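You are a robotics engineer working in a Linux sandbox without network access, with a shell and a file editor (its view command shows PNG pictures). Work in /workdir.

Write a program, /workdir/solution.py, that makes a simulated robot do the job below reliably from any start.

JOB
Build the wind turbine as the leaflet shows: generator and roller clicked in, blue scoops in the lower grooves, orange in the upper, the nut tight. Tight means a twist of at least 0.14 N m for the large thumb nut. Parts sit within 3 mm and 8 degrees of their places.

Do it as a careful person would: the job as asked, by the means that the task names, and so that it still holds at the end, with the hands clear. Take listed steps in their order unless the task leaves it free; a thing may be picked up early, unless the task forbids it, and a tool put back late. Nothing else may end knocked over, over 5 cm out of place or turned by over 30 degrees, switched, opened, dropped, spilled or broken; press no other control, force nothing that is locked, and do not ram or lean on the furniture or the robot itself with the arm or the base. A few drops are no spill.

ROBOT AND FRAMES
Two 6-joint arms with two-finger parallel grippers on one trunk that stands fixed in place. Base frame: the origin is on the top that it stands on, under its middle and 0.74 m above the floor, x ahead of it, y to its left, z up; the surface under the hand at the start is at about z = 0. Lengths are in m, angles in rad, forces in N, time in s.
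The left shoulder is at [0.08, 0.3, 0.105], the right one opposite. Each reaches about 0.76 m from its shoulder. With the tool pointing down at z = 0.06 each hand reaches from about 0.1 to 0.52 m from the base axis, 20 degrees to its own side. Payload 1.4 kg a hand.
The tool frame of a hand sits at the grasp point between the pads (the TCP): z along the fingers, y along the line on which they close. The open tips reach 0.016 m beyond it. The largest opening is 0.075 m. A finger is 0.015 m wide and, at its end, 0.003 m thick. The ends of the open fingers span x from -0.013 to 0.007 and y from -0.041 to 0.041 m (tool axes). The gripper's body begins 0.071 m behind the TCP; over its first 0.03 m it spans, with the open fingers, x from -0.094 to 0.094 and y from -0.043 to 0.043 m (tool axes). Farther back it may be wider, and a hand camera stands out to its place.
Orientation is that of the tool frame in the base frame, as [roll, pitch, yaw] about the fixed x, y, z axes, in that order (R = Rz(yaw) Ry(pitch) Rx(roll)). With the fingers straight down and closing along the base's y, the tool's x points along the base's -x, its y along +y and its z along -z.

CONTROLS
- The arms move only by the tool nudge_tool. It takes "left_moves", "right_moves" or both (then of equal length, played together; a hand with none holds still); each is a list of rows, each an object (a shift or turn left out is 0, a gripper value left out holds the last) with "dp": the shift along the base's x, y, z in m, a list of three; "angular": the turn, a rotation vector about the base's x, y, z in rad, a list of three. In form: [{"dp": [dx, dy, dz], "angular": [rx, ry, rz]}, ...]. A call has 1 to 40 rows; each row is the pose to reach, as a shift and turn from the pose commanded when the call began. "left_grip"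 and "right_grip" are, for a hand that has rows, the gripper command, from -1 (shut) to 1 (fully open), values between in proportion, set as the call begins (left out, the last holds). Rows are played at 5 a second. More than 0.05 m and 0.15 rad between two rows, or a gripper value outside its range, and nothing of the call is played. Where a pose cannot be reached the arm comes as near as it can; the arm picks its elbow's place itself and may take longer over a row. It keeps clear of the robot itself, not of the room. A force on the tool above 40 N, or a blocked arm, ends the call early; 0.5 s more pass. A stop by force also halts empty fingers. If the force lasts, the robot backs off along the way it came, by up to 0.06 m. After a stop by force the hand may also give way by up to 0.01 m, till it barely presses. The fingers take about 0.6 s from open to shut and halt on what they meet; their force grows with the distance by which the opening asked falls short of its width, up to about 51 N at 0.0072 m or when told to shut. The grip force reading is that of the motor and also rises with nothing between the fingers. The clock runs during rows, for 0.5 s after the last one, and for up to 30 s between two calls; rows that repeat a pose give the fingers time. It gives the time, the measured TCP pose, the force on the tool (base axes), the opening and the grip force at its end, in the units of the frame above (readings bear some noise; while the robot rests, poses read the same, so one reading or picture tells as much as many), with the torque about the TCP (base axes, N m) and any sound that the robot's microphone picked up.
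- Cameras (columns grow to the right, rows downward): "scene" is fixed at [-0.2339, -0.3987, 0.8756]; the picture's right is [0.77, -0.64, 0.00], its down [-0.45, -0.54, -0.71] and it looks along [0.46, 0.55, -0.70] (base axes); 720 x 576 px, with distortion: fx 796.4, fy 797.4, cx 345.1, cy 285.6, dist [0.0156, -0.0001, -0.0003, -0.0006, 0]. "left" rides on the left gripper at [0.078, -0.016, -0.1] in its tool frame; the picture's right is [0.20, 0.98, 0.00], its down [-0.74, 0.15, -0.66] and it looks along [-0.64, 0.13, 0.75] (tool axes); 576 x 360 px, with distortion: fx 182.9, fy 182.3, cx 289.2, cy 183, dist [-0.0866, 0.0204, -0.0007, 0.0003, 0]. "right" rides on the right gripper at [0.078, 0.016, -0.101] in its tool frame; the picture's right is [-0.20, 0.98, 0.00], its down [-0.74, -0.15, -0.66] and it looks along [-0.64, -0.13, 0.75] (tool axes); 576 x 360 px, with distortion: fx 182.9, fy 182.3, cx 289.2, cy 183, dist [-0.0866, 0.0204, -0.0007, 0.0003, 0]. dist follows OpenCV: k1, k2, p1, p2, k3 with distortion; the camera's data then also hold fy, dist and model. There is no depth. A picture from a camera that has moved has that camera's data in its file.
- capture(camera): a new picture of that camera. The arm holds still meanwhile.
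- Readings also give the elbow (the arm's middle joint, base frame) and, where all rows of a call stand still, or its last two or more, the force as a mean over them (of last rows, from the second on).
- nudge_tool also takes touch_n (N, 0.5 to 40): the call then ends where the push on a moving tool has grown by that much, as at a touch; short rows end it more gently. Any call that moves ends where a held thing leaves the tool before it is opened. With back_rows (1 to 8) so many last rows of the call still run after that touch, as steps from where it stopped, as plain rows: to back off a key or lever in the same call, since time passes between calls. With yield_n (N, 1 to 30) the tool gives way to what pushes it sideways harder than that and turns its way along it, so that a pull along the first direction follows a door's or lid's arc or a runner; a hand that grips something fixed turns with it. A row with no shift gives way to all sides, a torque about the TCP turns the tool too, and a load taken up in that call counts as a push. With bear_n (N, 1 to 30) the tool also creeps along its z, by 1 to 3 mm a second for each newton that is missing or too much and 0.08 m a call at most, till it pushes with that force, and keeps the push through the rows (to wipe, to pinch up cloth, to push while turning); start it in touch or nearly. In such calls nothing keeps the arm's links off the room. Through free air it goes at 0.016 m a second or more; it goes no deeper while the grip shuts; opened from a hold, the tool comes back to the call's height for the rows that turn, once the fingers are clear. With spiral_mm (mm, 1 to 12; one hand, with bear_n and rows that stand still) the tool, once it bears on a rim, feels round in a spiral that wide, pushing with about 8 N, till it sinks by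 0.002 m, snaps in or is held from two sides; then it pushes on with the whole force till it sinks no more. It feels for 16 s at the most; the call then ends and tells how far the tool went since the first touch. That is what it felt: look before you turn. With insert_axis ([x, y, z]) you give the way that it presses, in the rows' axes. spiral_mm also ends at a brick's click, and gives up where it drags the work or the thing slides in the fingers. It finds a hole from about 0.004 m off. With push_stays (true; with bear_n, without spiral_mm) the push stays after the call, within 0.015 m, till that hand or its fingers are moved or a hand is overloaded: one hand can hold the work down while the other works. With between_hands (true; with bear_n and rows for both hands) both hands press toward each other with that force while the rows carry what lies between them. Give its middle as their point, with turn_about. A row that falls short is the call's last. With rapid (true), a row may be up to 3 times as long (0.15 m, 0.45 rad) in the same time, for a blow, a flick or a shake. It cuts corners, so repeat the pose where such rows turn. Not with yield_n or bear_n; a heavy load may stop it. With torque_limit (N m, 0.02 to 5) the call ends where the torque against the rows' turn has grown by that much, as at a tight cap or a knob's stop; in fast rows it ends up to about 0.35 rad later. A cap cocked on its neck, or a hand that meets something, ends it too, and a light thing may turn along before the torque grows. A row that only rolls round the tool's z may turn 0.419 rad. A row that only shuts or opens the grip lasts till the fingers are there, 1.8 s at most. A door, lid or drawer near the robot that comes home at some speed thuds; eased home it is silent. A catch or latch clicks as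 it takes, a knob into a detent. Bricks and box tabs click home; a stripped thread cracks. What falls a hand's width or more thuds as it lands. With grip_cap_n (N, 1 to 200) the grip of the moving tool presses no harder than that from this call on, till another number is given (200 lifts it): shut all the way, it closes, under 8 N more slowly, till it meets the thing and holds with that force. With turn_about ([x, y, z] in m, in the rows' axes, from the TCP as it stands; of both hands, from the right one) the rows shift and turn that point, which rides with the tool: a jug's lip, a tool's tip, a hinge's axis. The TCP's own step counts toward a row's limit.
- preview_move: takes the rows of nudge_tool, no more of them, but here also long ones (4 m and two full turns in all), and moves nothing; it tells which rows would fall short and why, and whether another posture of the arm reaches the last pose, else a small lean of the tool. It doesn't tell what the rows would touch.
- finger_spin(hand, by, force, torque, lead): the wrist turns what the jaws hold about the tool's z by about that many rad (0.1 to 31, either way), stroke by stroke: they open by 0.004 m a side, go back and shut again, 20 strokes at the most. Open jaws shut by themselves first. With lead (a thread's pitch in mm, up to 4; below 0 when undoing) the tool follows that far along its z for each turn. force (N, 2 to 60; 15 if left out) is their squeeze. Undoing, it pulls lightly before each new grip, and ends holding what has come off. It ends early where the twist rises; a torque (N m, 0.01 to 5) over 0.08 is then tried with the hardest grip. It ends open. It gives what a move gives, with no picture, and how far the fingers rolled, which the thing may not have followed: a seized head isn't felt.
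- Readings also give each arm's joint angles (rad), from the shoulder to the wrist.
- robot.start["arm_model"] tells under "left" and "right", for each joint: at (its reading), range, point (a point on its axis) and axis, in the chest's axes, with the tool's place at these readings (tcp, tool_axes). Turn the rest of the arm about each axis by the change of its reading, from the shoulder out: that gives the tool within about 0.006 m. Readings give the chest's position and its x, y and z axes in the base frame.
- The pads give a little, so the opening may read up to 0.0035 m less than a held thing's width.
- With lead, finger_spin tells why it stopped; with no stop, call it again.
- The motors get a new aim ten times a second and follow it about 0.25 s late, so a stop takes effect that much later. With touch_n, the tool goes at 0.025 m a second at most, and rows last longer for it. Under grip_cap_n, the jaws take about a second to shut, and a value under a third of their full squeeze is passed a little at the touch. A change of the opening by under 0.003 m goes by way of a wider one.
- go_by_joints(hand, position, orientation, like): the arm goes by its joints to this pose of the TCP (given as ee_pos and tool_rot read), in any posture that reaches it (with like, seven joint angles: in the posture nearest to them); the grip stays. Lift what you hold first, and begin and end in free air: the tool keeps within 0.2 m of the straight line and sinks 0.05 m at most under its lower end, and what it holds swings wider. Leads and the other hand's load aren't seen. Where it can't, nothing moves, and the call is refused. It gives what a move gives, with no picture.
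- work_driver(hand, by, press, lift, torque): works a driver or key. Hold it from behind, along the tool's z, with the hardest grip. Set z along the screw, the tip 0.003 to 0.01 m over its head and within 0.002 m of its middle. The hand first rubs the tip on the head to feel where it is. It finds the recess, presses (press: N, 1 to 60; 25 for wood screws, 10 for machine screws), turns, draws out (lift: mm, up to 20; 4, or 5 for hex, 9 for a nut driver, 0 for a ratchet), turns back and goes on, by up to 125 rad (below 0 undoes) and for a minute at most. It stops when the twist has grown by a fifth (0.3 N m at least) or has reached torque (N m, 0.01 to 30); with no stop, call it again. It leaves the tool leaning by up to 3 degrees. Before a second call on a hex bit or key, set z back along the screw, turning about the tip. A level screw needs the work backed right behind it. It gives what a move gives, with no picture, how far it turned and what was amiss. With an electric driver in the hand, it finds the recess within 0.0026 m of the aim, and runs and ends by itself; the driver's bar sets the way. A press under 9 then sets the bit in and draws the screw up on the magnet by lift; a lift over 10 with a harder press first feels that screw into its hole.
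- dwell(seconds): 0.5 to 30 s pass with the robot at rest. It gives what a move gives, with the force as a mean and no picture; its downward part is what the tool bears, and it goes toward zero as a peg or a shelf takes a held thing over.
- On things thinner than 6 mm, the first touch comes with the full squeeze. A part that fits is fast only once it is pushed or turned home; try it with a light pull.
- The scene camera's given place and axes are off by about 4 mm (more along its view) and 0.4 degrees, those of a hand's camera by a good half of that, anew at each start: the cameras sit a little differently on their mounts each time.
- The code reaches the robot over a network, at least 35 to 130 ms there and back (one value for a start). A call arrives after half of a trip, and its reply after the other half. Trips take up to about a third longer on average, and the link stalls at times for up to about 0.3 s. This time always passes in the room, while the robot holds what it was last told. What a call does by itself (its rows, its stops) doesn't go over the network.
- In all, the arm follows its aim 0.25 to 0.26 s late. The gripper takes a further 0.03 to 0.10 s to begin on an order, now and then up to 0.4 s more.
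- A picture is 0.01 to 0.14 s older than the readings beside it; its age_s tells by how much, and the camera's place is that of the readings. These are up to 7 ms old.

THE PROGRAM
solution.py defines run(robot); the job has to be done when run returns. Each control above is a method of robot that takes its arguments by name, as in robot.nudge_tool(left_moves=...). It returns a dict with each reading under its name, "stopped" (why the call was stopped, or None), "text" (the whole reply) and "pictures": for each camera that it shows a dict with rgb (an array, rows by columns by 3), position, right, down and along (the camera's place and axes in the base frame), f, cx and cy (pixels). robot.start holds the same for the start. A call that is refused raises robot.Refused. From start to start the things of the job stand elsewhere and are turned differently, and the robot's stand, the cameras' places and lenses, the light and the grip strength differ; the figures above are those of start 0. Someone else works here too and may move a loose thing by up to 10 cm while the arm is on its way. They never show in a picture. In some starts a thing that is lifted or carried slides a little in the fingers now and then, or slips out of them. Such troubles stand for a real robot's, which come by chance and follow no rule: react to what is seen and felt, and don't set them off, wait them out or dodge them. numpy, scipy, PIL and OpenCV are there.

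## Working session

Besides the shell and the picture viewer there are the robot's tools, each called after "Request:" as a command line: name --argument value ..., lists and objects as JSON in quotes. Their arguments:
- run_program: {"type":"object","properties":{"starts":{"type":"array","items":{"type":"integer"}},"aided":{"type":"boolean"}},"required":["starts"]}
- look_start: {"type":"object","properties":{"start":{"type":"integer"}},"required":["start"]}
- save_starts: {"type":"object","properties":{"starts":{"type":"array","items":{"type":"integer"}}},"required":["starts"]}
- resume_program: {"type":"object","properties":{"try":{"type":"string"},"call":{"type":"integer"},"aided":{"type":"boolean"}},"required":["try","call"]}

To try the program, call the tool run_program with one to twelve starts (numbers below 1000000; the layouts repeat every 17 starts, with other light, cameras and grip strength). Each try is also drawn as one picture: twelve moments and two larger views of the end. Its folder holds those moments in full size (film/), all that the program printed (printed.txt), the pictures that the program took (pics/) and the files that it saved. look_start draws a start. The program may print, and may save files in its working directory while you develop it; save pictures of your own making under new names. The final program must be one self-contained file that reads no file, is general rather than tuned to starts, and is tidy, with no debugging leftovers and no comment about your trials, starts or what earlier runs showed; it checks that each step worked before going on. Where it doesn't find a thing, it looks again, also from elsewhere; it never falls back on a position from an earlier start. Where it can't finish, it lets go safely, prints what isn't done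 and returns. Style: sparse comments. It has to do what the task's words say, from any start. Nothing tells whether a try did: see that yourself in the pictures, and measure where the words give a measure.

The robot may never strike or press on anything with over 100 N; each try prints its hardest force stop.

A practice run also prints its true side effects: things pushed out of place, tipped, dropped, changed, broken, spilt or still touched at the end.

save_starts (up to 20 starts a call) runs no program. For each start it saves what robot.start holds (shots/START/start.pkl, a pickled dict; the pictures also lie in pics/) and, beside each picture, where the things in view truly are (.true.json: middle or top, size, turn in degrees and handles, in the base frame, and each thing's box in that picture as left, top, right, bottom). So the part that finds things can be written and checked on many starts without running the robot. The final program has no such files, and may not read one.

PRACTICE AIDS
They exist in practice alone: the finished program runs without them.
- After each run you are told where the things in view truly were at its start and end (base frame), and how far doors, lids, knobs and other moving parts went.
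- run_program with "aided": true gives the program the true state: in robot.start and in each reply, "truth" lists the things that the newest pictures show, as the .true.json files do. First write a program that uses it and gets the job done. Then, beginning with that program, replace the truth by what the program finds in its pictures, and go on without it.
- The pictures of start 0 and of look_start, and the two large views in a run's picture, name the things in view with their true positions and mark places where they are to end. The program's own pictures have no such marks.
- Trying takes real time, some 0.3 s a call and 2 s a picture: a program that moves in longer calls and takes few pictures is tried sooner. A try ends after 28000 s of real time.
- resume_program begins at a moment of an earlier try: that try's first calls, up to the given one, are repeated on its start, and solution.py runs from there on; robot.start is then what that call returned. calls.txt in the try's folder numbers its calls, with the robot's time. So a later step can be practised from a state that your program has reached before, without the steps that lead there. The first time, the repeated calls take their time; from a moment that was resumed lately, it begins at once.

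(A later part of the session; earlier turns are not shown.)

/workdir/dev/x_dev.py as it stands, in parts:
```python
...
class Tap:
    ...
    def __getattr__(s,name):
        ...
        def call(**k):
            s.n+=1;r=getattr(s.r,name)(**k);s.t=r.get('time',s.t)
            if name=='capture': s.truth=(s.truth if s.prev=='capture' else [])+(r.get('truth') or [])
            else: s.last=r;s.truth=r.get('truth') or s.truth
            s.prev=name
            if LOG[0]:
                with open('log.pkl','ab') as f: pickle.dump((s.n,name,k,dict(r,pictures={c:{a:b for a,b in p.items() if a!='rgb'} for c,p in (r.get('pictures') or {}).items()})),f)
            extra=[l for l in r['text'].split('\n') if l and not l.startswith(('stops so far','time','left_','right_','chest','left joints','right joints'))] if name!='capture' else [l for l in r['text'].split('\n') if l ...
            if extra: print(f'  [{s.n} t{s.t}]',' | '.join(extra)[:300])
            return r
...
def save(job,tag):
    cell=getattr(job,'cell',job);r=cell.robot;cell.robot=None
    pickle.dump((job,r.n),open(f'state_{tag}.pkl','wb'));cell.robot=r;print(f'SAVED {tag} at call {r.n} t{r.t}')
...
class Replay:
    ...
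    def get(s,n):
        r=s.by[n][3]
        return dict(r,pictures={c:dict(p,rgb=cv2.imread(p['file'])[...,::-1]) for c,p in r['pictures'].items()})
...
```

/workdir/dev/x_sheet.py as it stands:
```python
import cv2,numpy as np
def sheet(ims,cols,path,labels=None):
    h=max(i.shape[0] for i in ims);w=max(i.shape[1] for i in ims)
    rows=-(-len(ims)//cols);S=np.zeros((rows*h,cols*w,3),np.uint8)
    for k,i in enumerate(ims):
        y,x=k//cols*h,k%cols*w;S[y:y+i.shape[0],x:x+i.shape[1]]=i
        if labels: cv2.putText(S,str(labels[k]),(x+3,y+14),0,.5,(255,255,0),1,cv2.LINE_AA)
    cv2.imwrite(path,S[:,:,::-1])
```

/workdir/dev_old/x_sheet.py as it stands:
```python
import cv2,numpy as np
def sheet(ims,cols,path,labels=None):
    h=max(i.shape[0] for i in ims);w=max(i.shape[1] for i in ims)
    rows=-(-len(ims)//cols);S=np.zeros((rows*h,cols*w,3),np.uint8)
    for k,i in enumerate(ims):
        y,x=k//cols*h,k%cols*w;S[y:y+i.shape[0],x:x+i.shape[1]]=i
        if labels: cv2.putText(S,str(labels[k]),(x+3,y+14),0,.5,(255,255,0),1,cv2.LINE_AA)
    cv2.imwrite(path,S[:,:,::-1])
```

```bash
cd /workdir/runs && for s in 1 3; do echo "=== $s"; grep -vE 'SAVED|found|ODD|^twist|let go|stroke' 029_start$s/printed.txt | cut -c1-150 | head -n 130 ; done | grep -vE 'done ' | head -190
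```

```text
=== 1
plan generator 2.8 left [ 135. -111.] tilt 10 arc -168 spot None
closed [-0.26  1.2  -1.16] gap 26.8
[32] generator lined off 0 0.4 7.2 | err 1.1 -0.6 -0.3 | foot 22 tilt 2 (0.2) | F -0.8 -1 2
  [33 t65.7] heard: snap
[34] generator entered off 0.8 -1.5 -0.3 | err 0.8 -1.4 -0.8 | foot 16 tilt 1 (0.3) | F 2.7 -2.3 9.4
[34] generator pressed off 0.8 -1.5 -0.3 | err 0.8 -1.4 -0.8 | foot 16 tilt 1 (0.3) | F 2.7 -2.3 9.4
plan roller 2.4 left [395.  15.] tilt 10 arc -132 spot None
closed [-1.15  0.07 -0.6 ] gap 12.9
held part is odd
[58] roller lined off 0.6 -0.5 11 | err -0.3 -0.8 -0.6 | foot 55 tilt 0 (0.2) | F -4.2 2.4 -2.5
[60] roller entered off 0.1 -0.3 -0.9 | err 0.2 -0.6 -0.5 | foot 43 tilt 1 (0.1) | F -5.8 2.6 0.8
  [61 t102.0] heard: snap
[61] roller pressed off -0.2 -0.5 -1.7 | err -0.2 -0.8 -0.4 | foot 42 tilt 0 (0.2) | F -0.7 -0.5 4.1
plan bearing 1.9 left [276.  73.] tilt 45 arc 84 spot None
Trying again: the bearing is not where it was.
plan bearing 1.9 left [257. 157.] tilt 45 arc 84 spot None
closed [ 0.6  -1.63 -1.41] gap 20.5
[87] bearing lined off 0.1 0 159.2 | err -0.9 0 0.3 | foot 196 tilt 2 (0.2) | F -0.9 0.8 -2.9
[89] bearing entered off -0.9 0.1 150.1 | err -0.9 0.1 0.1 | foot 186 tilt 2 (0.1) | F 3.8 -1.6 3
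[91] bearing lowered off -0.5 0 54.3 | err -0.5 0 -0.7 | foot 91 tilt 2 (0.2) | F -8.7 3.7 4.8
plan wheel 1.3 left [161.  33.] tilt 45 arc 36 spot None
closed [-0.19  0.6  -0.97] gap 54.9
[113] wheel lined off 0.1 -0 151.2 | err 0.1 -1 -0.3 | foot 196 tilt 0 (0.0) | F -2.4 1.5 -2.6
[115] wheel entered off -0.3 0.3 141.4 | err -0.3 -0.7 -0.1 | foot 186 tilt 0 (0.2) | F 2.4 -3 3.1
[117] wheel lowered off -0.5 -0.1 44 | err -0.5 -0.1 0.5 | foot 89 tilt 0 (0.2) | F 1.6 0 2.6
plan plate 2.1 left [417. 327.] tilt 42 arc -45 spot None
closed [-1.15  0.47 -0.83] gap 16.3
[138] plate lined off -0 0.3 138.9 | err -0 -0.8 -0.1 | foot 196 tilt 0 (0.1) | F 3.6 -1.8 4.8
[140] plate entered off 0.1 -0.2 128.1 | err 0.1 -0.2 0.2 | foot 185 tilt 0 (0.1) | F 4.6 -1.7 3.4
[142] plate lowered off -0.4 -0.3 86.8 | err -0.4 -0.1 -0.1 | foot 144 tilt 0 (0.4) | F 5.1 -1.7 4.4
plan blue 1.7 left [383. -64.] tilt 40 arc 8 spot None
closed [ 1.05  0.2  -1.89] gap 4.4
slid 2.7 9.0 [ 2.86 -2.69  1.8 ] [ 2.18 -1.3   6.93]
[162] blue lined off 0.5 0.3 8.3 | err 0.7 -0.1 -0.5 | foot 68 tilt 1 (0.3) | F 4.1 -0.8 2.9
[164] blue entered off 0.1 -0.9 -0.1 | err 1.1 -0.2 -0 | foot 60 tilt 1 (0.4) | F 1.4 -0.3 5.9
plan blue 2.5 left [267. 252.] tilt 7 arc 16 spot None
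closed [ 0.42 -0.31 -1.09] gap 4.6
slid 8.2 14.3 [ 5.36 -0.11 -7.35] [ 1.53 -5.03 -0.29]
[187] blue lined off -1.2 0.4 7 | err -0.4 0.7 -3.5 | foot 69 tilt 6 (0.4) | F 6.1 -3.1 1.3
[189] blue entered off 0.9 -1.2 -1.9 | err -0.3 0.3 -4.4 | foot 61 tilt 6 (0.8) | F 1.4 0.2 1.7
plan blue 3.0 left [191. -67.] tilt 7 arc 16 spot None
closed [-0.22 -0.23 -2.22] gap 5.1
slid 6.4 18.4 [ 4.99  0.8  -3.69] [ 2.62 -4.25 -3.44]
[209] blue lined off -0.3 0 7.6 | err 1.1 0.2 -0.7 | foot 69 tilt 1 (0.6) | F -4.6 3.4 -1.9
[211] blue entered off 0.5 -0 -0.9 | err 0.8 0.2 -1.2 | foot 60 tilt 1 (0.9) | F 5.1 -1 8
plan plate 1.9 left [461. 155.] tilt 37 arc -135 spot None
closed [-0.99 -0.84 -0.84] gap 16.1
[235] plate lined off 0.6 0.5 83.2 | err 0.7 0.6 -0.7 | foot 197 tilt 0 (0.1) | F 0 -0.9 0.3
[237] plate entered off -0.2 0.4 71.6 | err -0.1 -0.4 -0.3 | foot 185 tilt 0 (0.4) | F 4.3 -1 4.4
[239] plate lowered off -0.3 -0.1 36.3 | err -0.2 0.1 0.3 | foot 150 tilt 0 (0.3) | F 4.5 -0.4 4
plan orange 1.5 left [453. -67.] tilt 30 arc -14 spot None
closed [ 2.55 -1.05 -1.82] gap 4.4
slid 0.3 17.1 [ 1.33 -5.45  2.62] [-0.55 -4.22  0.1 ]
[260] orange lined off -0.5 0 8.6 | err 0.1 -0 -0 | foot 124 tilt 1 (0.3) | F -2.7 4.4 -4.2
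[262] orange entered off 0 0.8 0.4 | err 0.5 -0.2 -0.1 | foot 116 tilt 0 (0.6) | F 2 -2.7 7.6
plan orange 2.1 left [ 223. -117.] tilt 30 arc 16 spot None
closed [-2.16  0.13 -1.91] gap 4.2
slid 2.2 8.2 [-1.54 -1.37  0.99] [-2.   -2.47 -1.56]
[285] orange lined off -0.1 -0.5 7.7 | err -0.2 -0.6 0.4 | foot 124 tilt 1 (0.3) | F 0.6 -1.2 2
[287] orange entered off -0.7 0 -0 | err 0.1 -0.3 -0.4 | foot 116 tilt 1 (0.5) | F 3.8 0.2 8.4
plan orange 2.1 left [270. 337.] tilt 30 arc -16 spot None
Trying again: the orange is not where it was.
plan orange 2.2 left [270. 337.] tilt 30 arc -16 spot None
closed [ 0.43  0.43 -1.38] gap 4.0
slid 4.4 10.1 [ 0.43 -0.46  1.67] [-1.68  0.39 -5.77]
[313] orange lined off -0.2 0.5 7.5 | err 0.1 -1.1 0.2 | foot 124 tilt 1 (0.2) | F 2.8 -0.1 2.5
[315] orange entered off -0.5 -0.7 -0.1 | err 0.7 -0.2 -0.3 | foot 116 tilt 1 (0.5) | F 3.5 -0.1 7.7
plan disc 2.6 left [210. 448.] tilt 22 arc 156 spot None
closed [ 0.7  -1.02 -1.22] gap 18.8
[335] disc lined off -0.2 0.4 27.6 | err 0.8 -0.6 -0.3 | foot 197 tilt 1 (0.1) | F 6.6 -1.5 4.3
[337] disc entered off -0 0.4 16 | err -0 0.4 0.1 | foot 185 tilt 1 (0.1) | F 5.3 -2.1 3.5
[339] disc lowered off 0.4 -0.2 -0.4 | err 0.4 -0.2 -0.3 | foot 169 tilt 1 (0.0) | F 4.7 -1.4 3.9
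plan nut 1.8 left [458.   3.] tilt 25 arc 48 spot None
closed [-0.49  0.83 -1.91] gap 28.3
slid 0.1 1.8 [0.04 0.11 2.74] [ 0.08  1.13 -0.04]
[359] nut lined off -0 0.3 13.4 | err 0.8 0.3 1.8 | foot 195 tilt 2 (1.8) | F 3.8 -2.7 3.6
[361] nut entered off 1.3 0.6 9.7 | err 1.2 0.6 1.2 | foot 192 tilt 0 (0.6) | F -1.8 -3.5 14.9
[367] nut lined off 0.3 0.4 12.3 | err 0.3 0.4 2.8 | foot 194 tilt 1 (0.2) | F 4.6 -2.2 3.6
[369] nut entered off 0.8 0.4 10.3 | err 0.6 0.4 1.8 | foot 192 tilt 1 (1.3) | F 2.8 -1.5 9.2
[374] nut lined off 0.3 -0.5 13.3 | err 0.3 -0.4 2.8 | foot 194 tilt 2 (0.1) | F -4.2 3.2 -4.7
[376] nut entered off 1 0.4 10.2 | err 0.9 0.4 1.7 | foot 192 tilt 0 (0.8) | F 2.3 -1.6 11
[379] nut lined off 0.8 0.4 14.7 | err 0.8 0.5 2.2 | foot 196 tilt 0 (0.1) | F -2.5 1.5 -2.5
[381] nut entered off 0.6 0.6 10.6 | err 0.5 0.6 2.1 | foot 192 tilt 1 (0.8) | F 1.5 -2.8 11
[387] nut lined off -0.1 -0.1 11.9 | err -0.1 -0 2.4 | foot 193 tilt 0 (0.2) | F 6.5 -2.7 3.7
[389] nut entered off 1.1 0.4 10.3 | err 0.9 0.4 1.8 | foot 192 tilt 0 (1.0) | F 2 -1.7 11.9
[395] nut lined off 0.8 0.2 12 | err 0.8 0.2 3.5 | foot 193 tilt 1 (0.4) | F 3.9 -2.1 2.2
[397] nut entered off 0.5 -0 10.6 | err 0.4 0 2.1 | foot 192 tilt 1 (0.6) | F 3.5 -1.4 10.4
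[403] nut lined off 0.2 1 12.8 | err 0.2 1.1 3.3 | foot 194 tilt 0 (0.2) | F 6.9 -3.8 3.9
[405] nut entered off 1 0.1 10.4 | err 0.9 0.2 1.9 | foot 192 tilt 0 (1.0) | F -0.5 0.9 7.7
[411] nut lined off -0 -0.6 12.8 | err -0.1 -0.6 3.3 | foot 194 tilt 0 (0.2) | F 5.6 -1.9 3.4
[413] nut entered off 0.5 0 10.7 | err 0.4 0.1 2.2 | foot 192 tilt 1 (1.3) | F 2.7 -0.6 11.9
[419] nut lined off 1.1 0.8 12.1 | err 1.1 0.8 2.6 | foot 193 tilt 1 (0.0) | F 0.3 -1.2 0.9
[421] nut entered off 1.1 0.4 10.4 | err 1 0.4 1.9 | foot 192 tilt 0 (0.8) | F 1.8 -0.9 13.3
slid 4.7 7.4 [ 0.57 -0.32 -2.56] [-0.24  4.1   0.14]
Trying again: the nut did not go in.
plan nut 1.8 left [252.  25.] tilt 25 arc 48 spot None
closed [-1.16 -0.63 -1.93] gap 28.5
slid 1.2 3.4 [ 0.8  -1.31  1.57] [ 0.11  3.82 -0.05]
[446] nut lined off 0.2 0.4 13.6 | err 1.2 1.4 1.1 | foot 195 tilt 5 (0.2) | F 3.7 -1.7 4.6
[448] nut entered off 1.5 0.9 9.3 | err 1.4 0.9 -0.2 | foot 191 tilt 5 (0.7) | F 0.9 1.4 4.1
Trying again: the nut did not get tight.
Trying again: no nut is in sight.
Trying again: no nut is in sight.
Trying again: no nut is in sight.
STOPPED no nut is in sight
real 1419 clicks 2
=== 3
plan generator 10.6 right [ 483. -261.] tilt 35 arc 72 spot [166.  73.   0.]
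plan generator 10.6 right [ 485. -261.] tilt 35 arc 72 spot [166.  73.   0.]
closed [-1.88 -0.71 -1.53] gap 26.7
plan generator 2.6 left [167.  73.] tilt 0 arc 96 spot None
closed [-0.98  0.15 -1.42] gap 26.7
[64] generator lined off -0.2 0.2 7.8 | err -0.2 0.2 0.3 | foot 23 tilt 0 (0.2) | F 3.3 -5.7 -0.1
  [65 t139.0] heard: snap
[66] generator entered off 0.3 -0.6 0 | err 0.2 -0.5 -0.4 | foot 16 tilt 0 (0.3) | F 4.1 -7.9 8.1
[66] generator pressed off 0.3 -0.6 0 | err 0.2 -0.5 -0.4 | foot 16 tilt 0 (0.3) | F 4.1 -7.9 8.1
plan roller 2.4 left [155. -62.] tilt 10 arc -168 spot None
closed [-1.56 -0.06 -1.51] gap 12.3
held part is odd
[89] roller lined off 0.3 0.3 11.1 | err -0.8 -1.4 0.5 | foot 53 tilt 0 (0.3) | F -1.1 1.7 -1.3
[91] roller entered off 0.3 1.9 7.3 | err 0.3 -0.7 -1.3 | foot 51 tilt 1 (0.4) | F 2.3 -1.8 18.4
[94] roller lined off -0.3 -0.2 11.8 | err -0.2 0.2 0.2 | foot 54 tilt 0 (0.4) | F -4.9 6.1 -2.1
  [95 t178.2] heard: snap
[96] roller entered off -0 0.2 -0.3 | err -0 -0.4 0.1 | foot 42 tilt 0 (0.4) | F 2 -1.8 4.1
[96] roller pressed off -0 0.2 -0.3 | err -0 -0.4 0.1 | foot 42 tilt 0 (0.4) | F 2 -1.8 4.1
plan bearing 2.2 left [ 404. -163.] tilt 40 arc 36 spot None
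closed [-0.8  -0.71  0.36] gap 20.4
[118] bearing lined off 0.3 0.2 160.7 | err 1.3 -0.8 -0.3 | foot 197 tilt 2 (0.1) | F 0.3 0.3 0.9
[120] bearing entered off 0.6 -0.8 150.1 | err 0.6 -0.8 0.1 | foot 186 tilt 2 (0.4) | F 3.1 -3.2 3.7
[122] bearing lowered off 0.9 -1.9 60.4 | err 0.9 -1.8 -0.6 | foot 98 tilt 2 (0.9) | F -3.1 3.1 11
plan wheel 1.5 left [228. 175.] tilt 45 arc 12 spot None
closed [-1.34  0.18 -0.09] gap 54.9
[142] wheel lined off -0.5 0.4 151.7 | err 0.6 0.4 0.2 | foot 196 tilt 0 (0.2) | F 3.7 -4.3 3.3
[144] wheel entered off -0.5 -0 141.5 | err 0.5 -0 -0 | foot 186 tilt 0 (0.2) | F 3.9 -4 3.3
[146] wheel lowered off 0 -0.4 42.7 | err 0 -0.3 0.2 | foot 88 tilt 0 (0.3) | F 1.5 -1.3 4.1
plan plate 2.1 left [365. 176.] tilt 42 arc -60 spot None
closed [-2.16  0.96 -0.35] gap 16.9
[169] plate lined off -0.1 0.6 137.1 | err -0.1 0.5 0.1 | foot 195 tilt 0 (0.2) | F -0.2 -1.3 -0.7
[171] plate entered off -0.5 0.5 128.6 | err -0.5 0.6 -0.4 | foot 186 tilt 1 (0.1) | F 2.7 -5.8 4.7
[173] plate lowered off 0 -0.5 -1 | err -0.1 -0.3 -1 | foot 57 tilt 1 (0.4) | F 0.6 1.1 7.7
plan blue 2.3 left [ 251. -123.] tilt 30 arc -44 spot None
closed [-0.6   0.64  0.39] gap 3.8
slid 6.2 11.6 [0.42 0.09 1.79] [-2.61 -0.52  0.04]
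[194] blue lined off -0.3 0.1 8.1 | err 0.1 -0 -0.4 | foot 68 tilt 0 (0.3) | F -4.9 2.1 -2.9
[196] blue entered off 0.2 -0.3 -0.3 | err 0.5 -0.3 0.2 | foot 60 tilt 1 (0.6) | F 1.1 -1.4 7.8
plan blue 3.4 left [ 166. -143.] tilt 40 arc 38 spot None
closed [-2.49 -0.12 -2.07] gap 5.7
slid 1.4 6.4 [-1.21 -0.21  0.89] [-1.09 -0.4   0.55]
[216] blue lined off 0.2 0.4 8.3 | err -0.4 -1.3 -0.1 | foot 68 tilt 1 (0.2) | F 5.3 -2.4 1.9
[218] blue entered off -0.6 0.1 -0.4 | err -0.1 -1.3 0.1 | foot 60 tilt 1 (0.3) | F 5.5 -2.2 4.1
plan blue 7.6 left [ 96. 135.] tilt 7 arc 14 spot [166.  73.   0.]
closed [ 0.39 -0.32 -0.63] gap 4.6
slid 5.0 9.1 [ 0.81 -0.86 -0.74] [-2.36  0.18 -1.78]
plan blue 3.1 left [164.  74.] tilt 7 arc 16 spot None
closed [ 0.14 -1.45 -2.12] gap 5.2
slid 9.5 19.4 [ 5.43 -0.36 -6.34] [ 3.87 -4.11 -1.31]
Trying again: the blue sat badly in the fingers.
plan blue 2.8 left [313. 182.] tilt 7 arc 16 spot None
closed [-0.35  0.43 -0.86] gap 4.6
slid 6.8 15.2 [ 2.55 -1.7  -4.18] [ 2.29 -2.54 -0.27]
slid 1.6 11.9 [-0.28 -2.97  0.34] [-0.01 -5.45  4.74]
[278] blue lined off 3.7 -6.2 7.6 | err -1.5 -1 2.3 | foot 64 tilt 6 (1.5) | F -5.1 7.4 -2.6
[280] blue entered off 5.4 -7.9 6.8 | err -0.4 -3.2 2.6 | foot 64 tilt 5 (3.4) | F 1.7 -5 15.3
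slid 1.4 5.5 [ 1.   -0.42 -7.41] [-0.36  0.5  -4.66]
[286] blue lined off -0.8 -1.1 7.8 | err 0.4 -2.3 -1.7 | foot 68 tilt 7 (0.4) | F -0.7 1.1 -2.8
[288] blue entered off -0.3 -1.5 4 | err 0.7 -2.5 -2.4 | foot 65 tilt 6 (1.1) | F -2.3 1.2 6.6
[294] blue lined off -1.1 -0.7 6.9 | err 1 -2.9 -1.5 | foot 67 tilt 7 (0.3) | F -3.9 5.3 -3
[296] blue entered off -0.3 -1.5 3.6 | err 0.6 -3.3 -2.8 | foot 65 tilt 6 (1.2) | F 3.4 -6.1 11
[302] blue lined off -0.2 -0.7 6.4 | err 0.9 -2.7 -1.1 | foot 66 tilt 6 (0.6) | F 5.5 -9.1 2.5
[304] blue entered off 0.3 -1.7 3.8 | err 1.3 -3.5 -2.6 | foot 65 tilt 6 (1.1) | F 3.5 -5 12.2
[309] blue lined off -1 0 8 | err 2.1 -3.2 -1.4 | foot 68 tilt 5 (0.3) | F 2.7 -4.9 1.8
[311] blue entered off -3 0.3 4.2 | err 1.1 -2.8 -2.3 | foot 65 tilt 4 (0.4) | F 3 -4 10.9
[316] blue lined off 0.9 -0.3 8.2 | err 0.9 -2.4 -1.3 | foot 68 tilt 4 (0.3) | F 2.1 -2.1 -0.6
[318] blue entered off 0.1 0.1 4.1 | err 1 -2.7 -2.3 | foot 65 tilt 3 (0.7) | F 2.1 -3.8 12.2
[321] blue lined off -0.5 0.8 9.2 | err 0.6 -2.2 -1.3 | foot 70 tilt 4 (0.3) | F 0.2 -1.2 2.7
slid 1.8 10.9 [-0.51  0.33  0.41] [0.13 0.13 0.49]
[323] blue entered off -0.9 1 4.7 | err -0 -1.9 -0.7 | foot 65 tilt 3 (0.5) | F 1.9 -4.1 13.6
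[328] blue lined off -1.2 -1 8 | err -0.2 -2.2 -0.5 | foot 67 tilt 6 (0.2) | F -1.4 2 0.8
[330] blue entered off -1.8 -0.3 6.8 | err -0.1 -1.5 0.4 | foot 65 tilt 5 (1.3) | F 3.4 -3.2 13.2
[336] blue lined off 0.8 -0.7 7.7 | err -0.1 -1.6 1.2 | foot 65 tilt 7 (0.2) | F -5.6 8 -2.8
[338] blue entered off 1.5 -0.5 6.6 | err 0.2 -1 0.3 | foot 65 tilt 5 (1.4) | F -1.5 2.8 10.3
slid 10.6 16.5 [-3.48  1.81 -0.86] [1.34 6.89 0.43]
Trying again: the blue did not go in.
plan blue 2.9 left [313. 183.] tilt 7 arc 16 spot None
closed [-1.32 -0.33 -1.19] gap 5.0
slid 5.6 15.5 [ 3.41 -2.2  -4.45] [ 2.29 -4.07  0.42]
Trying again: the blue sat badly in the fingers.
plan blue 2.9 left [311. 182.] tilt 7 arc 16 spot None
closed [-0.2  -0.18 -0.96] gap 4.8
```

```bash
cd /workdir/runs && echo 3; grep -vE 'SAVED|found|ODD|^twist|let go|stroke|lined|done ' 029_start3/printed.txt | cut -c1-130 | sed -n '62,110p' | cut -d'|' -f1-3; echo 4;  grep -vE 'SAVED|found|ODD|^twist|let go|stroke|lined|done ' 029_start4/printed.txt | cut -c1-130 | head -64| cut -d'|' -f1-3
```

```text
3
slid 5.6 15.5 [ 3.41 -2.2  -4.45] [ 2.29 -4.07  0.42]
Trying again: the blue sat badly in the fingers.
plan blue 2.9 left [311. 182.] tilt 7 arc 16 spot None
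closed [-0.2  -0.18 -0.96] gap 4.8
slid 6.6 15.5 [ 2.63 -2.46 -3.53] [ 2.61 -3.06 -0.78]
[385] blue entered off 0.1 0.9 0.4 | err 0 -0.1 0.9 | foot 60 tilt 0 (0.3) 
plan plate 1.6 left [429.   4.] tilt 37 arc -150 spot None
closed [-1.83  0.42 -0.95] gap 16.2
[408] plate entered off -0.4 -0.1 72 | err -0.3 -0.1 0 | foot 185 tilt 1 (0.2) 
[410] plate lowered off -0.5 -0.2 39 | err -0.3 -0.1 -0 | foot 152 tilt 1 (0.2) 
plan orange 1.6 left [ 88. -36.] tilt 30 arc -31 spot None
closed [-2.35  0.2  -1.12] gap 4.3
slid 4.4 9.3 [ 0.65 -0.61 -0.06] [ 1.12 -0.04 -0.87]
[434] orange entered off -0.4 0 0.3 | err 0.1 -0.8 -0.6 | foot 116 tilt 1 (0.5) 
plan orange 2.6 left [367. -94.] tilt 40 arc -37 spot None
closed [-1.16 -2.13 -0.51] gap 4.8
slid 2.1 9.1 [ 0.86 -1.72  1.5 ] [-0.87  0.24 -0.75]
[457] orange entered off 0.6 0.8 -0.4 | err 0.1 0 -0.2 | foot 116 tilt 1 (0.4) 
plan orange 7.1 left [ 378. -252.] tilt 52 arc -34 spot [164. -86.   0.]
closed [-1.53  0.24 -1.47] gap 4.8
slid 2.5 10.4 [-1.54 -1.23  0.69] [-2.62  0.68 -1.02]
plan orange 1.4 left [163. -88.] tilt 30 arc 1 spot None
closed [-1.42 -0.15 -1.87] gap 4.3
slid 3.8 8.2 [ 0.55 -1.28  0.07] [-1.91 -0.79 -0.01]
[500] orange entered off -1.4 -0 0.5 | err 0.1 0.3 0.5 | foot 116 tilt 1 (0.5) 
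plan disc 2.6 left [246. 345.] tilt 22 arc 132 spot None
closed [-0.78 -0.55 -0.35] gap 17.6
[524] disc entered off -0.6 0.3 15.8 | err -0.5 0.4 0.9 | foot 185 tilt 1 (0.2) 
[526] disc lowered off -0.2 -0.5 -1 | err -0.2 -0.3 -1 | foot 169 tilt 0 (0.5) 
plan nut 1.8 left [ 319. -117.] tilt 25 arc 48 spot None
closed [-1.2  -0.06 -1.1 ] gap 28.6
slid 0.0 2.1 [-0.14  0.06  2.46] [ 0.06  2.58 -0.03]
[549] nut entered off 0.5 0.1 10.5 | err 0.5 0.3 2 | foot 192 tilt 0 (0.8) 
[557] nut entered off 0.2 0.3 11 | err 0.1 0.5 2.5 | foot 192 tilt 1 (1.2) 
[562] nut entered off 0.3 0 10.8 | err 0.2 0.2 2.3 | foot 192 tilt 0 (0.8) 
[568] nut entered off 0.1 0.2 11.2 | err 0.1 0.4 2.7 | foot 192 tilt 1 (1.1) 
[573] nut entered off 0.1 -0.1 11.1 | err 0 0.1 2.6 | foot 192 tilt 0 (1.1) 
[581] nut entered off 0.5 0.1 11 | err 0.5 0.3 2.5 | foot 192 tilt 0 (0.6) 
[588] nut entered off -0.2 0.2 11.2 | err -0.3 0.4 2.7 | foot 192 tilt 1 (1.3) 
[594] nut entered off -0.2 0 11.1 | err -0.2 0.1 2.6 | foot 192 tilt 0 (0.5) 
[602] nut entered off 0.2 0.3 11.3 | err 0.2 0.5 2.8 | foot 192 tilt 1 (1.1) 
Trying again: the nut did not go in.
plan nut 1.7 left [419. 132.] tilt 25 arc 48 spot None
closed [-2.21 -0.91 -0.59] gap 28.6
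slid 1.0 3.2 [ 0.88 -0.2   1.3 ] [-0.04  2.96  0.02]
[630] nut entered off 0 -0.9 12.7 | err 5 0.3 -0.8 | foot 197 tilt 5 (1.4) 
[637] nut entered off 0.8 -0.8 12.7 | err 4.7 0.4 -0.8 | foot 197 tilt 5 (1.4) 
[642] nut entered off 0.9 0.2 12.9 | err 4.8 0.4 -0.6 | foot 197 tilt 4 (1.1) 
[648] nut entered off 0.5 0.6 12.7 | err 4.5 -0.2 -0.8 | foot 197 tilt 4 (1.2) 
4
plan generator 2.6 left [277. 253.] tilt 0 arc -96 spot None
closed [-0.65  0.01 -0.47] gap 26.6
  [34 t65.5] heard: snap
[35] generator entered off 0.1 -0.5 0.6 | err 0 -0.4 0.1 | foot 16 tilt 0 (0.3) 
[35] generator pressed off 0.1 -0.5 0.6 | err 0 -0.4 0.1 | foot 16 tilt 0 (0.3) 
plan roller 2.9 left [ 51. -61.] tilt 10 arc 180 spot None
  [45 t80.0] left hand out of reach, approached as far as the arm can: row 4 (row 4: the arm would meet the robot's body; short by
  [47 t81.7] left hand out of reach, approached as far as the arm can: row 4 (row 4: the arm would meet the robot's body; short by
closed [ 0.48 -1.27  5.52] gap 12.2
[61] roller entered off 1.5 -1 9.1 | err -0.6 -0.1 0 | foot 52 tilt 0 (0.1) 
[69] roller entered off 1.5 -2 9.8 | err -0.6 0.9 0.6 | foot 52 tilt 0 (0.1) 
[77] roller entered off 1.6 -0.6 8.5 | err -0.4 0.2 0.3 | foot 51 tilt 0 (0.2) 
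[85] roller entered off 2.1 -1 10 | err 0.1 0.8 -0.3 | foot 52 tilt 0 (0.1) 
[93] roller entered off 0.1 -1.7 9.1 | err 0.1 0.1 -0.1 | foot 52 tilt 0 (0.2) 
[101] roller entered off 2 -1.2 8.6 | err 0.1 0.6 0.3 | foot 51 tilt 0 (0.6) 
[109] roller entered off 1.5 0.2 8.9 | err -0.5 -0 0.5 | foot 51 tilt 0 (0.4) 
[117] roller entered off 0.1 -2.5 8.4 | err -0.8 0.2 0 | foot 51 tilt 0 (0.7) 
[125] roller entered off 2.4 -0.3 8.7 | err -0.5 0.4 0.3 | foot 51 tilt 0 (0.7) 
Trying again: the roller did not go in.
plan roller 2.4 left [268. 224.] tilt 10 arc 180 spot None
closed [ 2.01 -0.57  4.23] gap 11.8
[155] roller entered off 2.8 -1.4 7.8 | err -0.1 0.3 -0.6 | foot 51 tilt 1 (0.2) 
[163] roller entered off 1.7 -1.6 7.6 | err -0.2 0 -0.8 | foot 51 tilt 1 (0.3) 
[171] roller entered off 2.3 -2.6 7.7 | err 0.4 0.1 -0.8 | foot 51 tilt 1 (0.4) 
[179] roller entered off 2.7 -0.9 7.9 | err -0.2 -0.2 -0.6 | foot 51 tilt 1 (0.1) 
[187] roller entered off 0.4 -2.3 7.9 | err -0.5 0.3 -0.6 | foot 51 tilt 1 (0.2) 
[195] roller entered off 2.9 -2.4 8.1 | err 0.1 0.2 -0.4 | foot 51 tilt 1 (0.4) 
[203] roller entered off 2.1 -0.8 7.7 | err 0.2 -0.2 -0.8 | foot 51 tilt 1 (0.4) 
[211] roller entered off 0.8 -3.8 8.1 | err -0 -0.1 -0.4 | foot 51 tilt 1 (0.4) 
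[219] roller entered off 4.4 -1.8 8.1 | err -0.4 -0.2 -0.4 | foot 51 tilt 1 (0.3) 
Trying again: the roller did not go in.
plan roller 2.4 left [269. 223.] tilt 10 arc 180 spot None
closed [ 1.93 -0.89  3.14] gap 11.8
[249] roller entered off 2.4 -1.7 7.3 | err 0.5 -0.1 -1.2 | foot 51 tilt 1 (0.3) 
[257] roller entered off 2.4 -2.8 7.7 | err 0.5 -0.1 -0.8 | foot 51 tilt 1 (0.2) 
[265] roller entered off 2.4 -2.5 7.6 | err 0.5 0.1 -0.9 | foot 51 tilt 1 (0.2) 
[273] roller entered off 3.8 -2 7.3 | err -0.1 -0.3 -1.2 | foot 51 tilt 1 (0.2) 
[281] roller entered off 2 -3.2 7.4 | err 0.2 -0.6 -1.1 | foot 51 tilt 1 (0.3) 
[289] roller entered off 3.4 -2.3 7.5 | err 0.5 -0.7 -1.1 | foot 51 tilt 1 (0.6) 
[297] roller entered off 2.1 -1.1 7.5 | err 0.2 -0.5 -1 | foot 51 tilt 1 (0.2) 
[305] roller entered off 0.7 -3.6 7.9 | err -0.1 -0 -0.7 | foot 51 tilt 1 (0.3) 
[313] roller entered off 4.7 -2 7.3 | err -0.2 -0.4 -1.2 | foot 51 tilt 1 (0.4) 
Trying again: the roller did not go in.
plan roller 2.4 left [268. 224.] tilt 10 arc 180 spot None
closed [ 3.25 -0.68  1.79] gap 12.2
[343] roller entered off 3.4 -1.3 7.8 | err 0.6 0.4 -0.7 | foot 51 tilt 1 (0.1) 
[351] roller entered off 1.7 -2.7 7.9 | err -0.1 -0.1 -0.6 | foot 51 tilt 0 (0.5) 
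[356] roller entered off 0.2 0 4.4 | err 0.4 -0.5 -0.1 | foot 47 tilt 0 (1.1) 
  [359 t564.0] heard: snap
[359] roller pressed off 0.2 0.2 -1 | err 0.4 -0.3 -0.5 | foot 42 tilt 0 (1.0) 
plan bearing 1.6 left [194. -57.] tilt 45 arc 24 spot None
closed [-0.21 -1.88  1.78] gap 20.7
slid 4.6 7.9 [-0.81  1.89 -0.89] [ 0.2  11.56 -0.2 ]
slid 0.6 8.4 [0.22 0.16 1.53] [-0.77 -0.63  1.15]
[385] bearing entered off 6.8 -5.6 161.6 | err -0.4 0.4 0.6 | foot 198 tilt 1 (3.6) 
[393] bearing entered off 8.3 -6.7 161.5 | err 0.2 0.4 0.5 | foot 198 tilt 2 (2.8) 
[401] bearing entered off -0.1 0.2 149.3 | err -0.1 0.2 0.3 | foot 184 tilt 6 (1.0) 
[403] bearing lowered off 0.4 0.7 5.5 | err 0.4 0.7 1.5 | foot 41 tilt 4 (0.1) 
plan wheel 1.5 left [188. 158.] tilt 45 arc 84 spot None
closed [ 1.23 -2.99 -1.61] gap 54.4
[428] wheel entered off 2.1 -2.1 149.9 | err 1.1 -1 -0.6 | foot 192 tilt 5 (0.9) 
[436] wheel entered off 0.9 -0.5 142 | err 1 -0.5 -0.6 | foot 182 tilt 7 (0.5) 
[438] wheel lowered off 0.6 -0.7 46.1 | err 0.6 -0.7 -1.4 | foot 88 tilt 6 (0.1) 
plan plate 2.1 left [413. 328.] tilt 42 arc -60 spot None
```

```bash
cd /workdir && cat tmp/mont.py; cat dev/x_util.py; ls runs/029_start1/ | grep '^v0[1][6-9]' | tr '\n' ' '; grep -n "out of reach" runs/029_start4/printed.txt | cut -c1-400
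```

```text
import sys,glob
from PIL import Image,ImageDraw
run=sorted(glob.glob(f'/workdir/runs/{sys.argv[1]}*'))[0];ns=sys.argv[2:];C=min(len(ns),3)
o=Image.new('RGB',(480*C,480*((len(ns)+2)//3)))
for k,n in enumerate(ns):
    a=Image.open(f'{run}/v{int(n):04d}_h.jpg');o.paste(a.crop((390,260,770,640)).resize((480,480),Image.LANCZOS),(k%3*480,k//3*480));ImageDraw.Draw(o).text((k%3*480+4,k//3*480+4),n,fill='yellow')
o.save('/workdir/tmp/a.png')
import sys,pickle,time
sys.path.insert(0,'/workdir/dev')
from c_vision import *
from x_sheet import sheet
np.set_printoptions(precision=2,suppress=True,linewidth=200)
KIND={'ball bearing':'bearing','drive wheel':'wheel','rotor plate':'plate','blue scoop':'blue','orange scoop':'orange','rotor disc':'disc','generator':'generator','drive roller':'roller','large thumb nut':'nut'}
def true_pose(t):
    k=KIND[t['name']];yaw=t['yaw']*DEG;p=np.array([*t['centre'][:2],t['foot_top_z'][0]])
    if k in('blue','orange'):
        yaw+=np.pi/2;p=p-polar(yaw,.009)
    return upright(p,yaw)
def true_nodes(truth):
    out=[]
    for t in truth:
        if t['name'] in KIND:
            k=KIND[t['name']];out.append(Node(true_pose(t),None,k))
    return out
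def read_pose(r,h): return Pose(r[h+'_ee_pos'],Rotation.from_euler('xyz',r[h+'_tool_rot']).as_matrix())
def rgb_of(view): return np.clip(cv2.transform(view.image,np.linalg.inv(OPPONENT)),0,255).astype(np.uint8)
def overlay(view,outlines,z=2,crop=None):
    im=rgb_of(view);x0=y0=0
    if crop is not None:
        x0,y0,x1,y1=[int(v) for v in crop];x0=max(x0,0);y0=max(y0,0);im=im[y0:y1,x0:x1]
    im=cv2.resize(im,None,fx=z,fy=z,interpolation=cv2.INTER_CUBIC)
    for o in outlines:
        if o.view is not view or not o.count: continue
        miss,w,_=o.misfit(1);pts=o.thing.world(o.points)
        for p,m,ww in zip((view.project(pts)-(x0,y0)+.5)*z-.5,miss,w):
            if abs(p).max()<1e4: cv2.circle(im,(int(p[0]*16),int(p[1]*16)),12,(0,255,0) if abs(m)<1 and ww>0 else (255,0,255),-1,cv2.LINE_AA,4)
    return im

def masked(view,scene,im=None):
    im=rgb_of(view) if im is None else im
    h,w=im.shape[:2];px=np.stack(np.meshgrid(np.arange(w),np.arange(h)),-1).reshape(-1,2).astype(float)
    m=(cast(scene,view.node.world.p,view.rays(px))[1].reshape(h,w)==PAINT['unknown']).astype(np.uint8)
    im[cv2.morphologyEx(m,cv2.MORPH_GRADIENT,np.ones((2,2)))>0]=(255,255,0);return im
import json
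SH={0:(.345,.125),1:(.345,.175),2:(.345,.275),3:(.295,.025),4:(.295,.075),5:(.345,.075),6:(.345,.175),7:(.345,.125),8:(.345,.225),9:(.345,.075),10:(.295,.125),11:(.345,.175),12:(.345,.175),13:(.345,.175),14:(.295,.125),15:(.345,.275),16:(.345,.475)}
SAVED=list(range(34))+[50,67,84]
def load_start(i):
    d=pickle.load(open(f'/workdir/shots/{i}/start.pkl','rb'));tr={}
    for j in [k for k in SAVED if k%17==i%17]:
        for c in ('scene','left','right'):
            for t in json.load(open(f'/workdir/shots/{j}/pics/000_{c}.true.json'))['things']:
                if t['name'] in KIND and not any(n==t['name'] and norm(np.array(p)-t['centre'])<.005 for n,p in tr): tr[(t['name'],tuple(t['centre']))]=t
    return d,true_nodes(tr.values()),Node(upright([*SH[i%17],0],-np.pi/2),None,'base')
def gripper_nodes(tool,gap): return [Node(Pose((0,s*gap/2,0)),tool,k) for s,k in ((1,'finger+'),(-1,'finger-'),(0,'palm'))]
v0162_h.jpg v0164_h.jpg v0168_h.jpg v0168_s.jpg v0172_h.jpg v0172_s.jpg v0174_h.jpg v0178_h.jpg v0181_h.jpg v0181_s.jpg v0184_h.jpg v0189_h.jpg v0193_h.jpg v0193_s.jpg v0197_h.jpg v0197_s.jpg v0199_h.jpg 28:  [45 t80.0] left hand out of reach, approached as far as the arm can: row 4 (row 4: the arm would meet the robot's body; short by 0.004 m and 0.0 rad)
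29:  [47 t81.7] left hand out of reach, approached as far as the arm can: row 4 (row 4: the arm would meet the robot's body; short by 0.004 m and 0.0 rad)
```

```bash
cd /workdir && python3 tmp/mont.py 029_start1 174 178 184 350 356 361
```

```text
Traceback (most recent call last):
  File "/workdir/tmp/mont.py", line 6, in <module>
    a=Image.open(f'{run}/v{int(n):04d}_h.jpg');o.paste(a.crop((390,260,770,640)).resize((480,480),Image.LANCZOS),(k%3*480,k//3*480));ImageDraw.Draw(o).text((k%3*480+4,k//3*480+4),n,fill='yellow')
FileNotFoundError: [Errno 2] No such file or directory: '/workdir/runs/029_start1/v0350_h.jpg'
```

View /workdir/tmp/a.png

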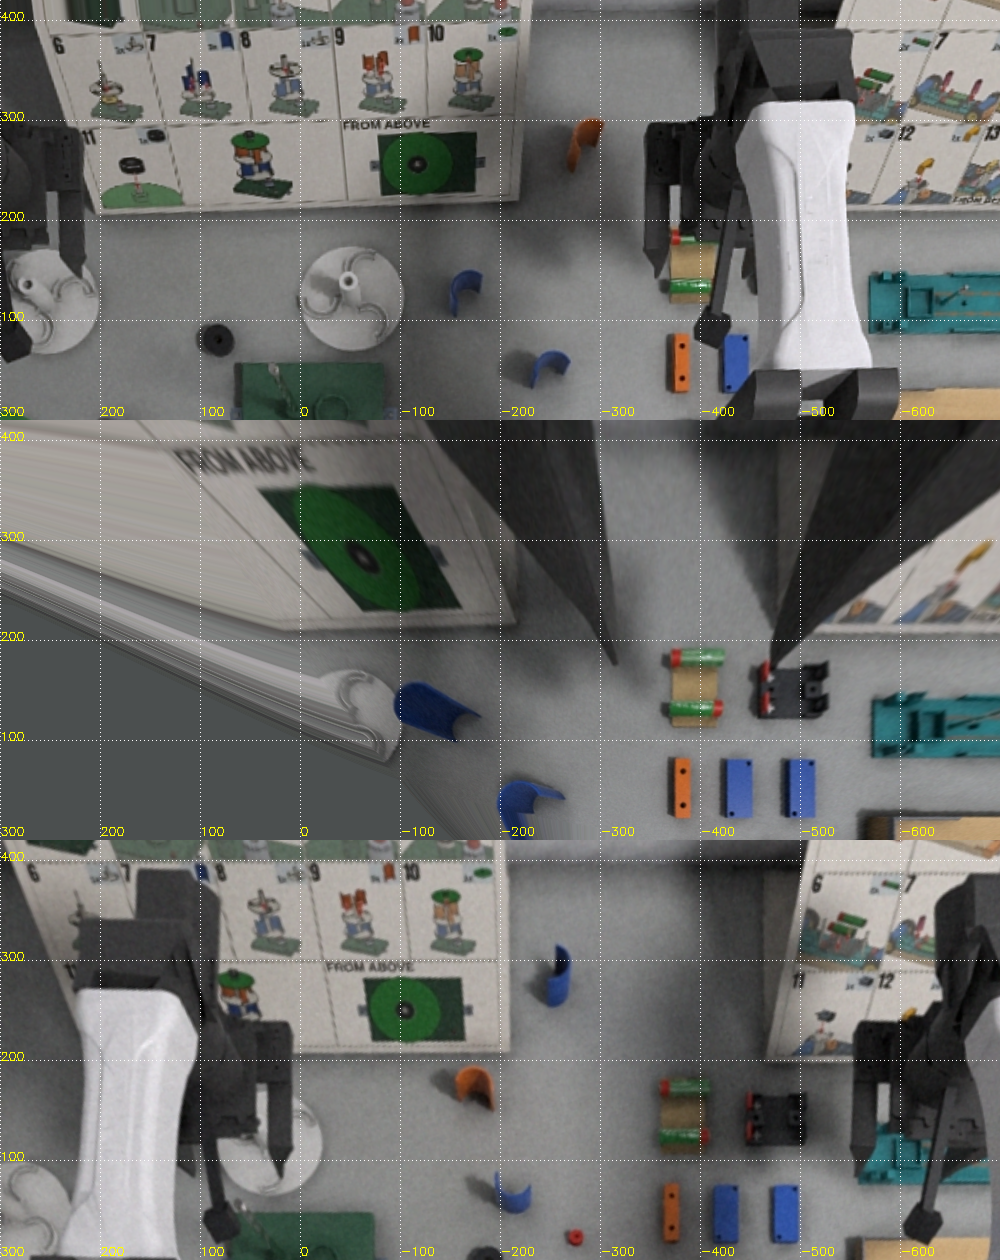

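```bash
cd /workdir && cat > tmp/mont.py <<'E'
import sys,glob
from PIL import Image,ImageDraw
run=sorted(glob.glob(f'/workdir/runs/{sys.argv[1]}*'))[0];ns=sys.argv[2:];C=min(len(ns),3)
have=[int(f[-10:-6]) for f in glob.glob(run+'/v*_h.jpg')];S=420
o=Image.new('RGB',(S*C,S*((len(ns)+2)//3)))
for k,n in enumerate(ns):
    n=min(have,key=lambda h:abs(h-int(n)))
    a=Image.open(f'{run}/v{n:04d}_h.jpg');o.paste(a.crop((390,260,770,640)).resize((S,S),Image.LANCZOS),(k%3*S,k//3*S));ImageDraw.Draw(o).text((k%3*S+4,k//3*S+4),str(n),fill='yellow')
o.save('/workdir/tmp/a.png')
E
python3 tmp/mont.py 029_start1 174 178 184 350 356 361
```

```text
(no output)
```

View /workdir/tmp/a.png

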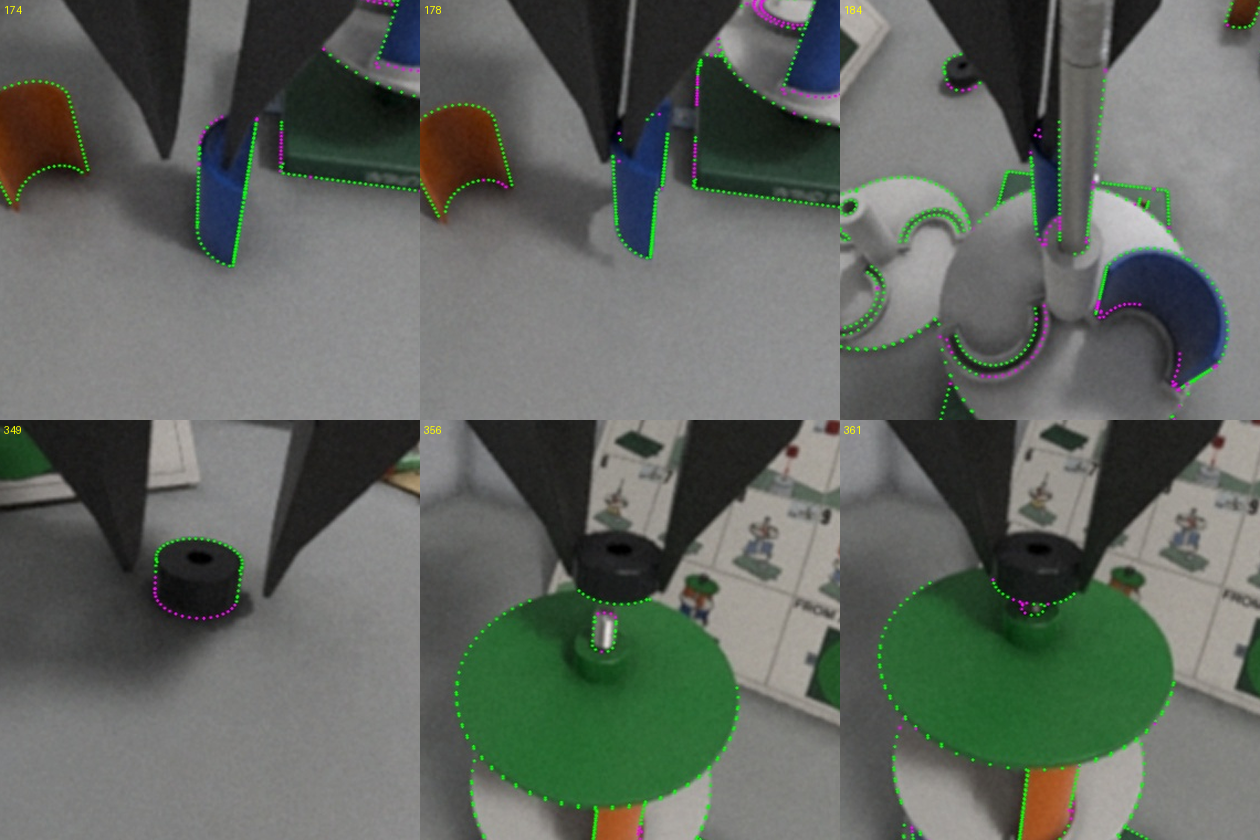

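```bash
cd /workdir && cat dev/x_ba.py; cat > tmp/zoom.py <<'E'
import sys;sys.path.insert(0,'/workdir/dev')
from x_dev import *
import glob
run=sorted(glob.glob(f'/workdir/runs/{sys.argv[1]}*'))[0].split('/')[-1];r=Replay(run);out=[]
caps=[n for n,name,k,_ in r.log if name=='capture' and k['camera']!='scene']
W=int(os.environ.get('W',45));G=float(os.environ.get('G',.55))
for n in sys.argv[2:]:
    n=min(caps,key=lambda c:abs(c-int(n)));im=list(r.get(n)['pictures'].values())[0]['rgb'][::-1,::-1]
    c=im[205-W:205+W,285-W:285+W];c=(255*(cv2.resize(c,(420,420),interpolation=cv2.INTER_CUBIC)/255.)**G).astype(np.uint8)
    cv2.putText(c,str(n),(4,14),0,.5,(255,255,0));out.append(c)
while len(out)%3: out.append(out[0]*0)
cv2.imwrite('/workdir/tmp/a.png',np.vstack([np.hstack(out[i:i+3]) for i in range(0,len(out),3)])[...,::-1])
E
python3 tmp/zoom.py 029_start3 538 541 544 775 838 864
```

```text
from x_util import *
PRE={'base':('bx','by','bz','boss','shaft','sock','led'),'generator':('gen','col','pin'),'roller':('rol',),'bearing':('bea','seal'),'wheel':('whe',),'plate':('pla','hub','gro'),'blue':('sco',),'orange':('sco',),'disc':('dis',),'nut':('nut',),'finger+':('fin',),'finger-':('fin',)}
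def pts_of(shape,o):
    pose=o.thing.world;eye=o.view.node.world.p;step=3*o.view.scale(pose(o.thing.shape.middle))
    return np.vstack([c[0] for s in shape.solids for c in s.curves(pose.local(eye),step)])
def bundle(B,sightings,things,D,iters=4,reach=2.5,fixed=('hub_z','dis_top','sco_z')):
    keys=[k for k in D if k not in fixed and any(k.startswith(PRE[t.kind]) for t in things)];D0=dict(D);N=len(B.cov)
    states,prior=B.snapshot();n=N+len(keys);P=np.eye(n)*4.;P[:N,:N]=prior;x=np.zeros(n)
    for it in range(iters):
        S=make_shapes(D)
        for t in things:t.shape=S[t.kind]
        Q={k:make_shapes({**D,k:D[k]+1e-4}) for k in keys}
        H=np.zeros((n,n));g=np.zeros(n);tot=[];outs=[]
        for v,ts,sc in sightings:
            for t in ts:
                o=Outline(v,t,sc,reach*(2 if it==0 else 1))
                if not o.count:continue
                outs.append(o);miss,w,gr=o.misfit(1.0 if it else 2.);J=np.zeros((len(miss),n));J[:,:N]=gr@(B.twists(t)-B.twists(v.node))
                p0=pts_of(t.shape,o)
                for j,k in enumerate(keys):
                    if k.startswith(PRE[t.kind]):
                        p1=pts_of(Q[k][t.kind],o)
                        if len(p1)==len(p0): J[:,N+j]=np.sum(((p1-p0)[o.index]@t.world.R.T)*gr[:,:3],1)/1e-4
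                c=np.flatnonzero(np.abs(J).sum(0));J=J[:,c];H[np.ix_(c,c)]+=J.T@(J*w[:,None])/.25;g[c]+=J.T@(w*miss)/.25;tot+=list(miss[w>.3])
        C=np.linalg.solve(np.eye(n)+P@H,P);x=C@(H@x-g);B.apply(states,x[:N]);B.cov=C[:N,:N]
        for j,k in enumerate(keys):D[k]=D0[k]+x[N+j]
        print('iter',it,len(tot),np.std(tot))
    print(', '.join(f'{k}={D[k]:.2f}±{np.sqrt(C[N+j,N+j]):.2f}' for j,k in enumerate(keys) if C[N+j,N+j]<3))
    return outs
```

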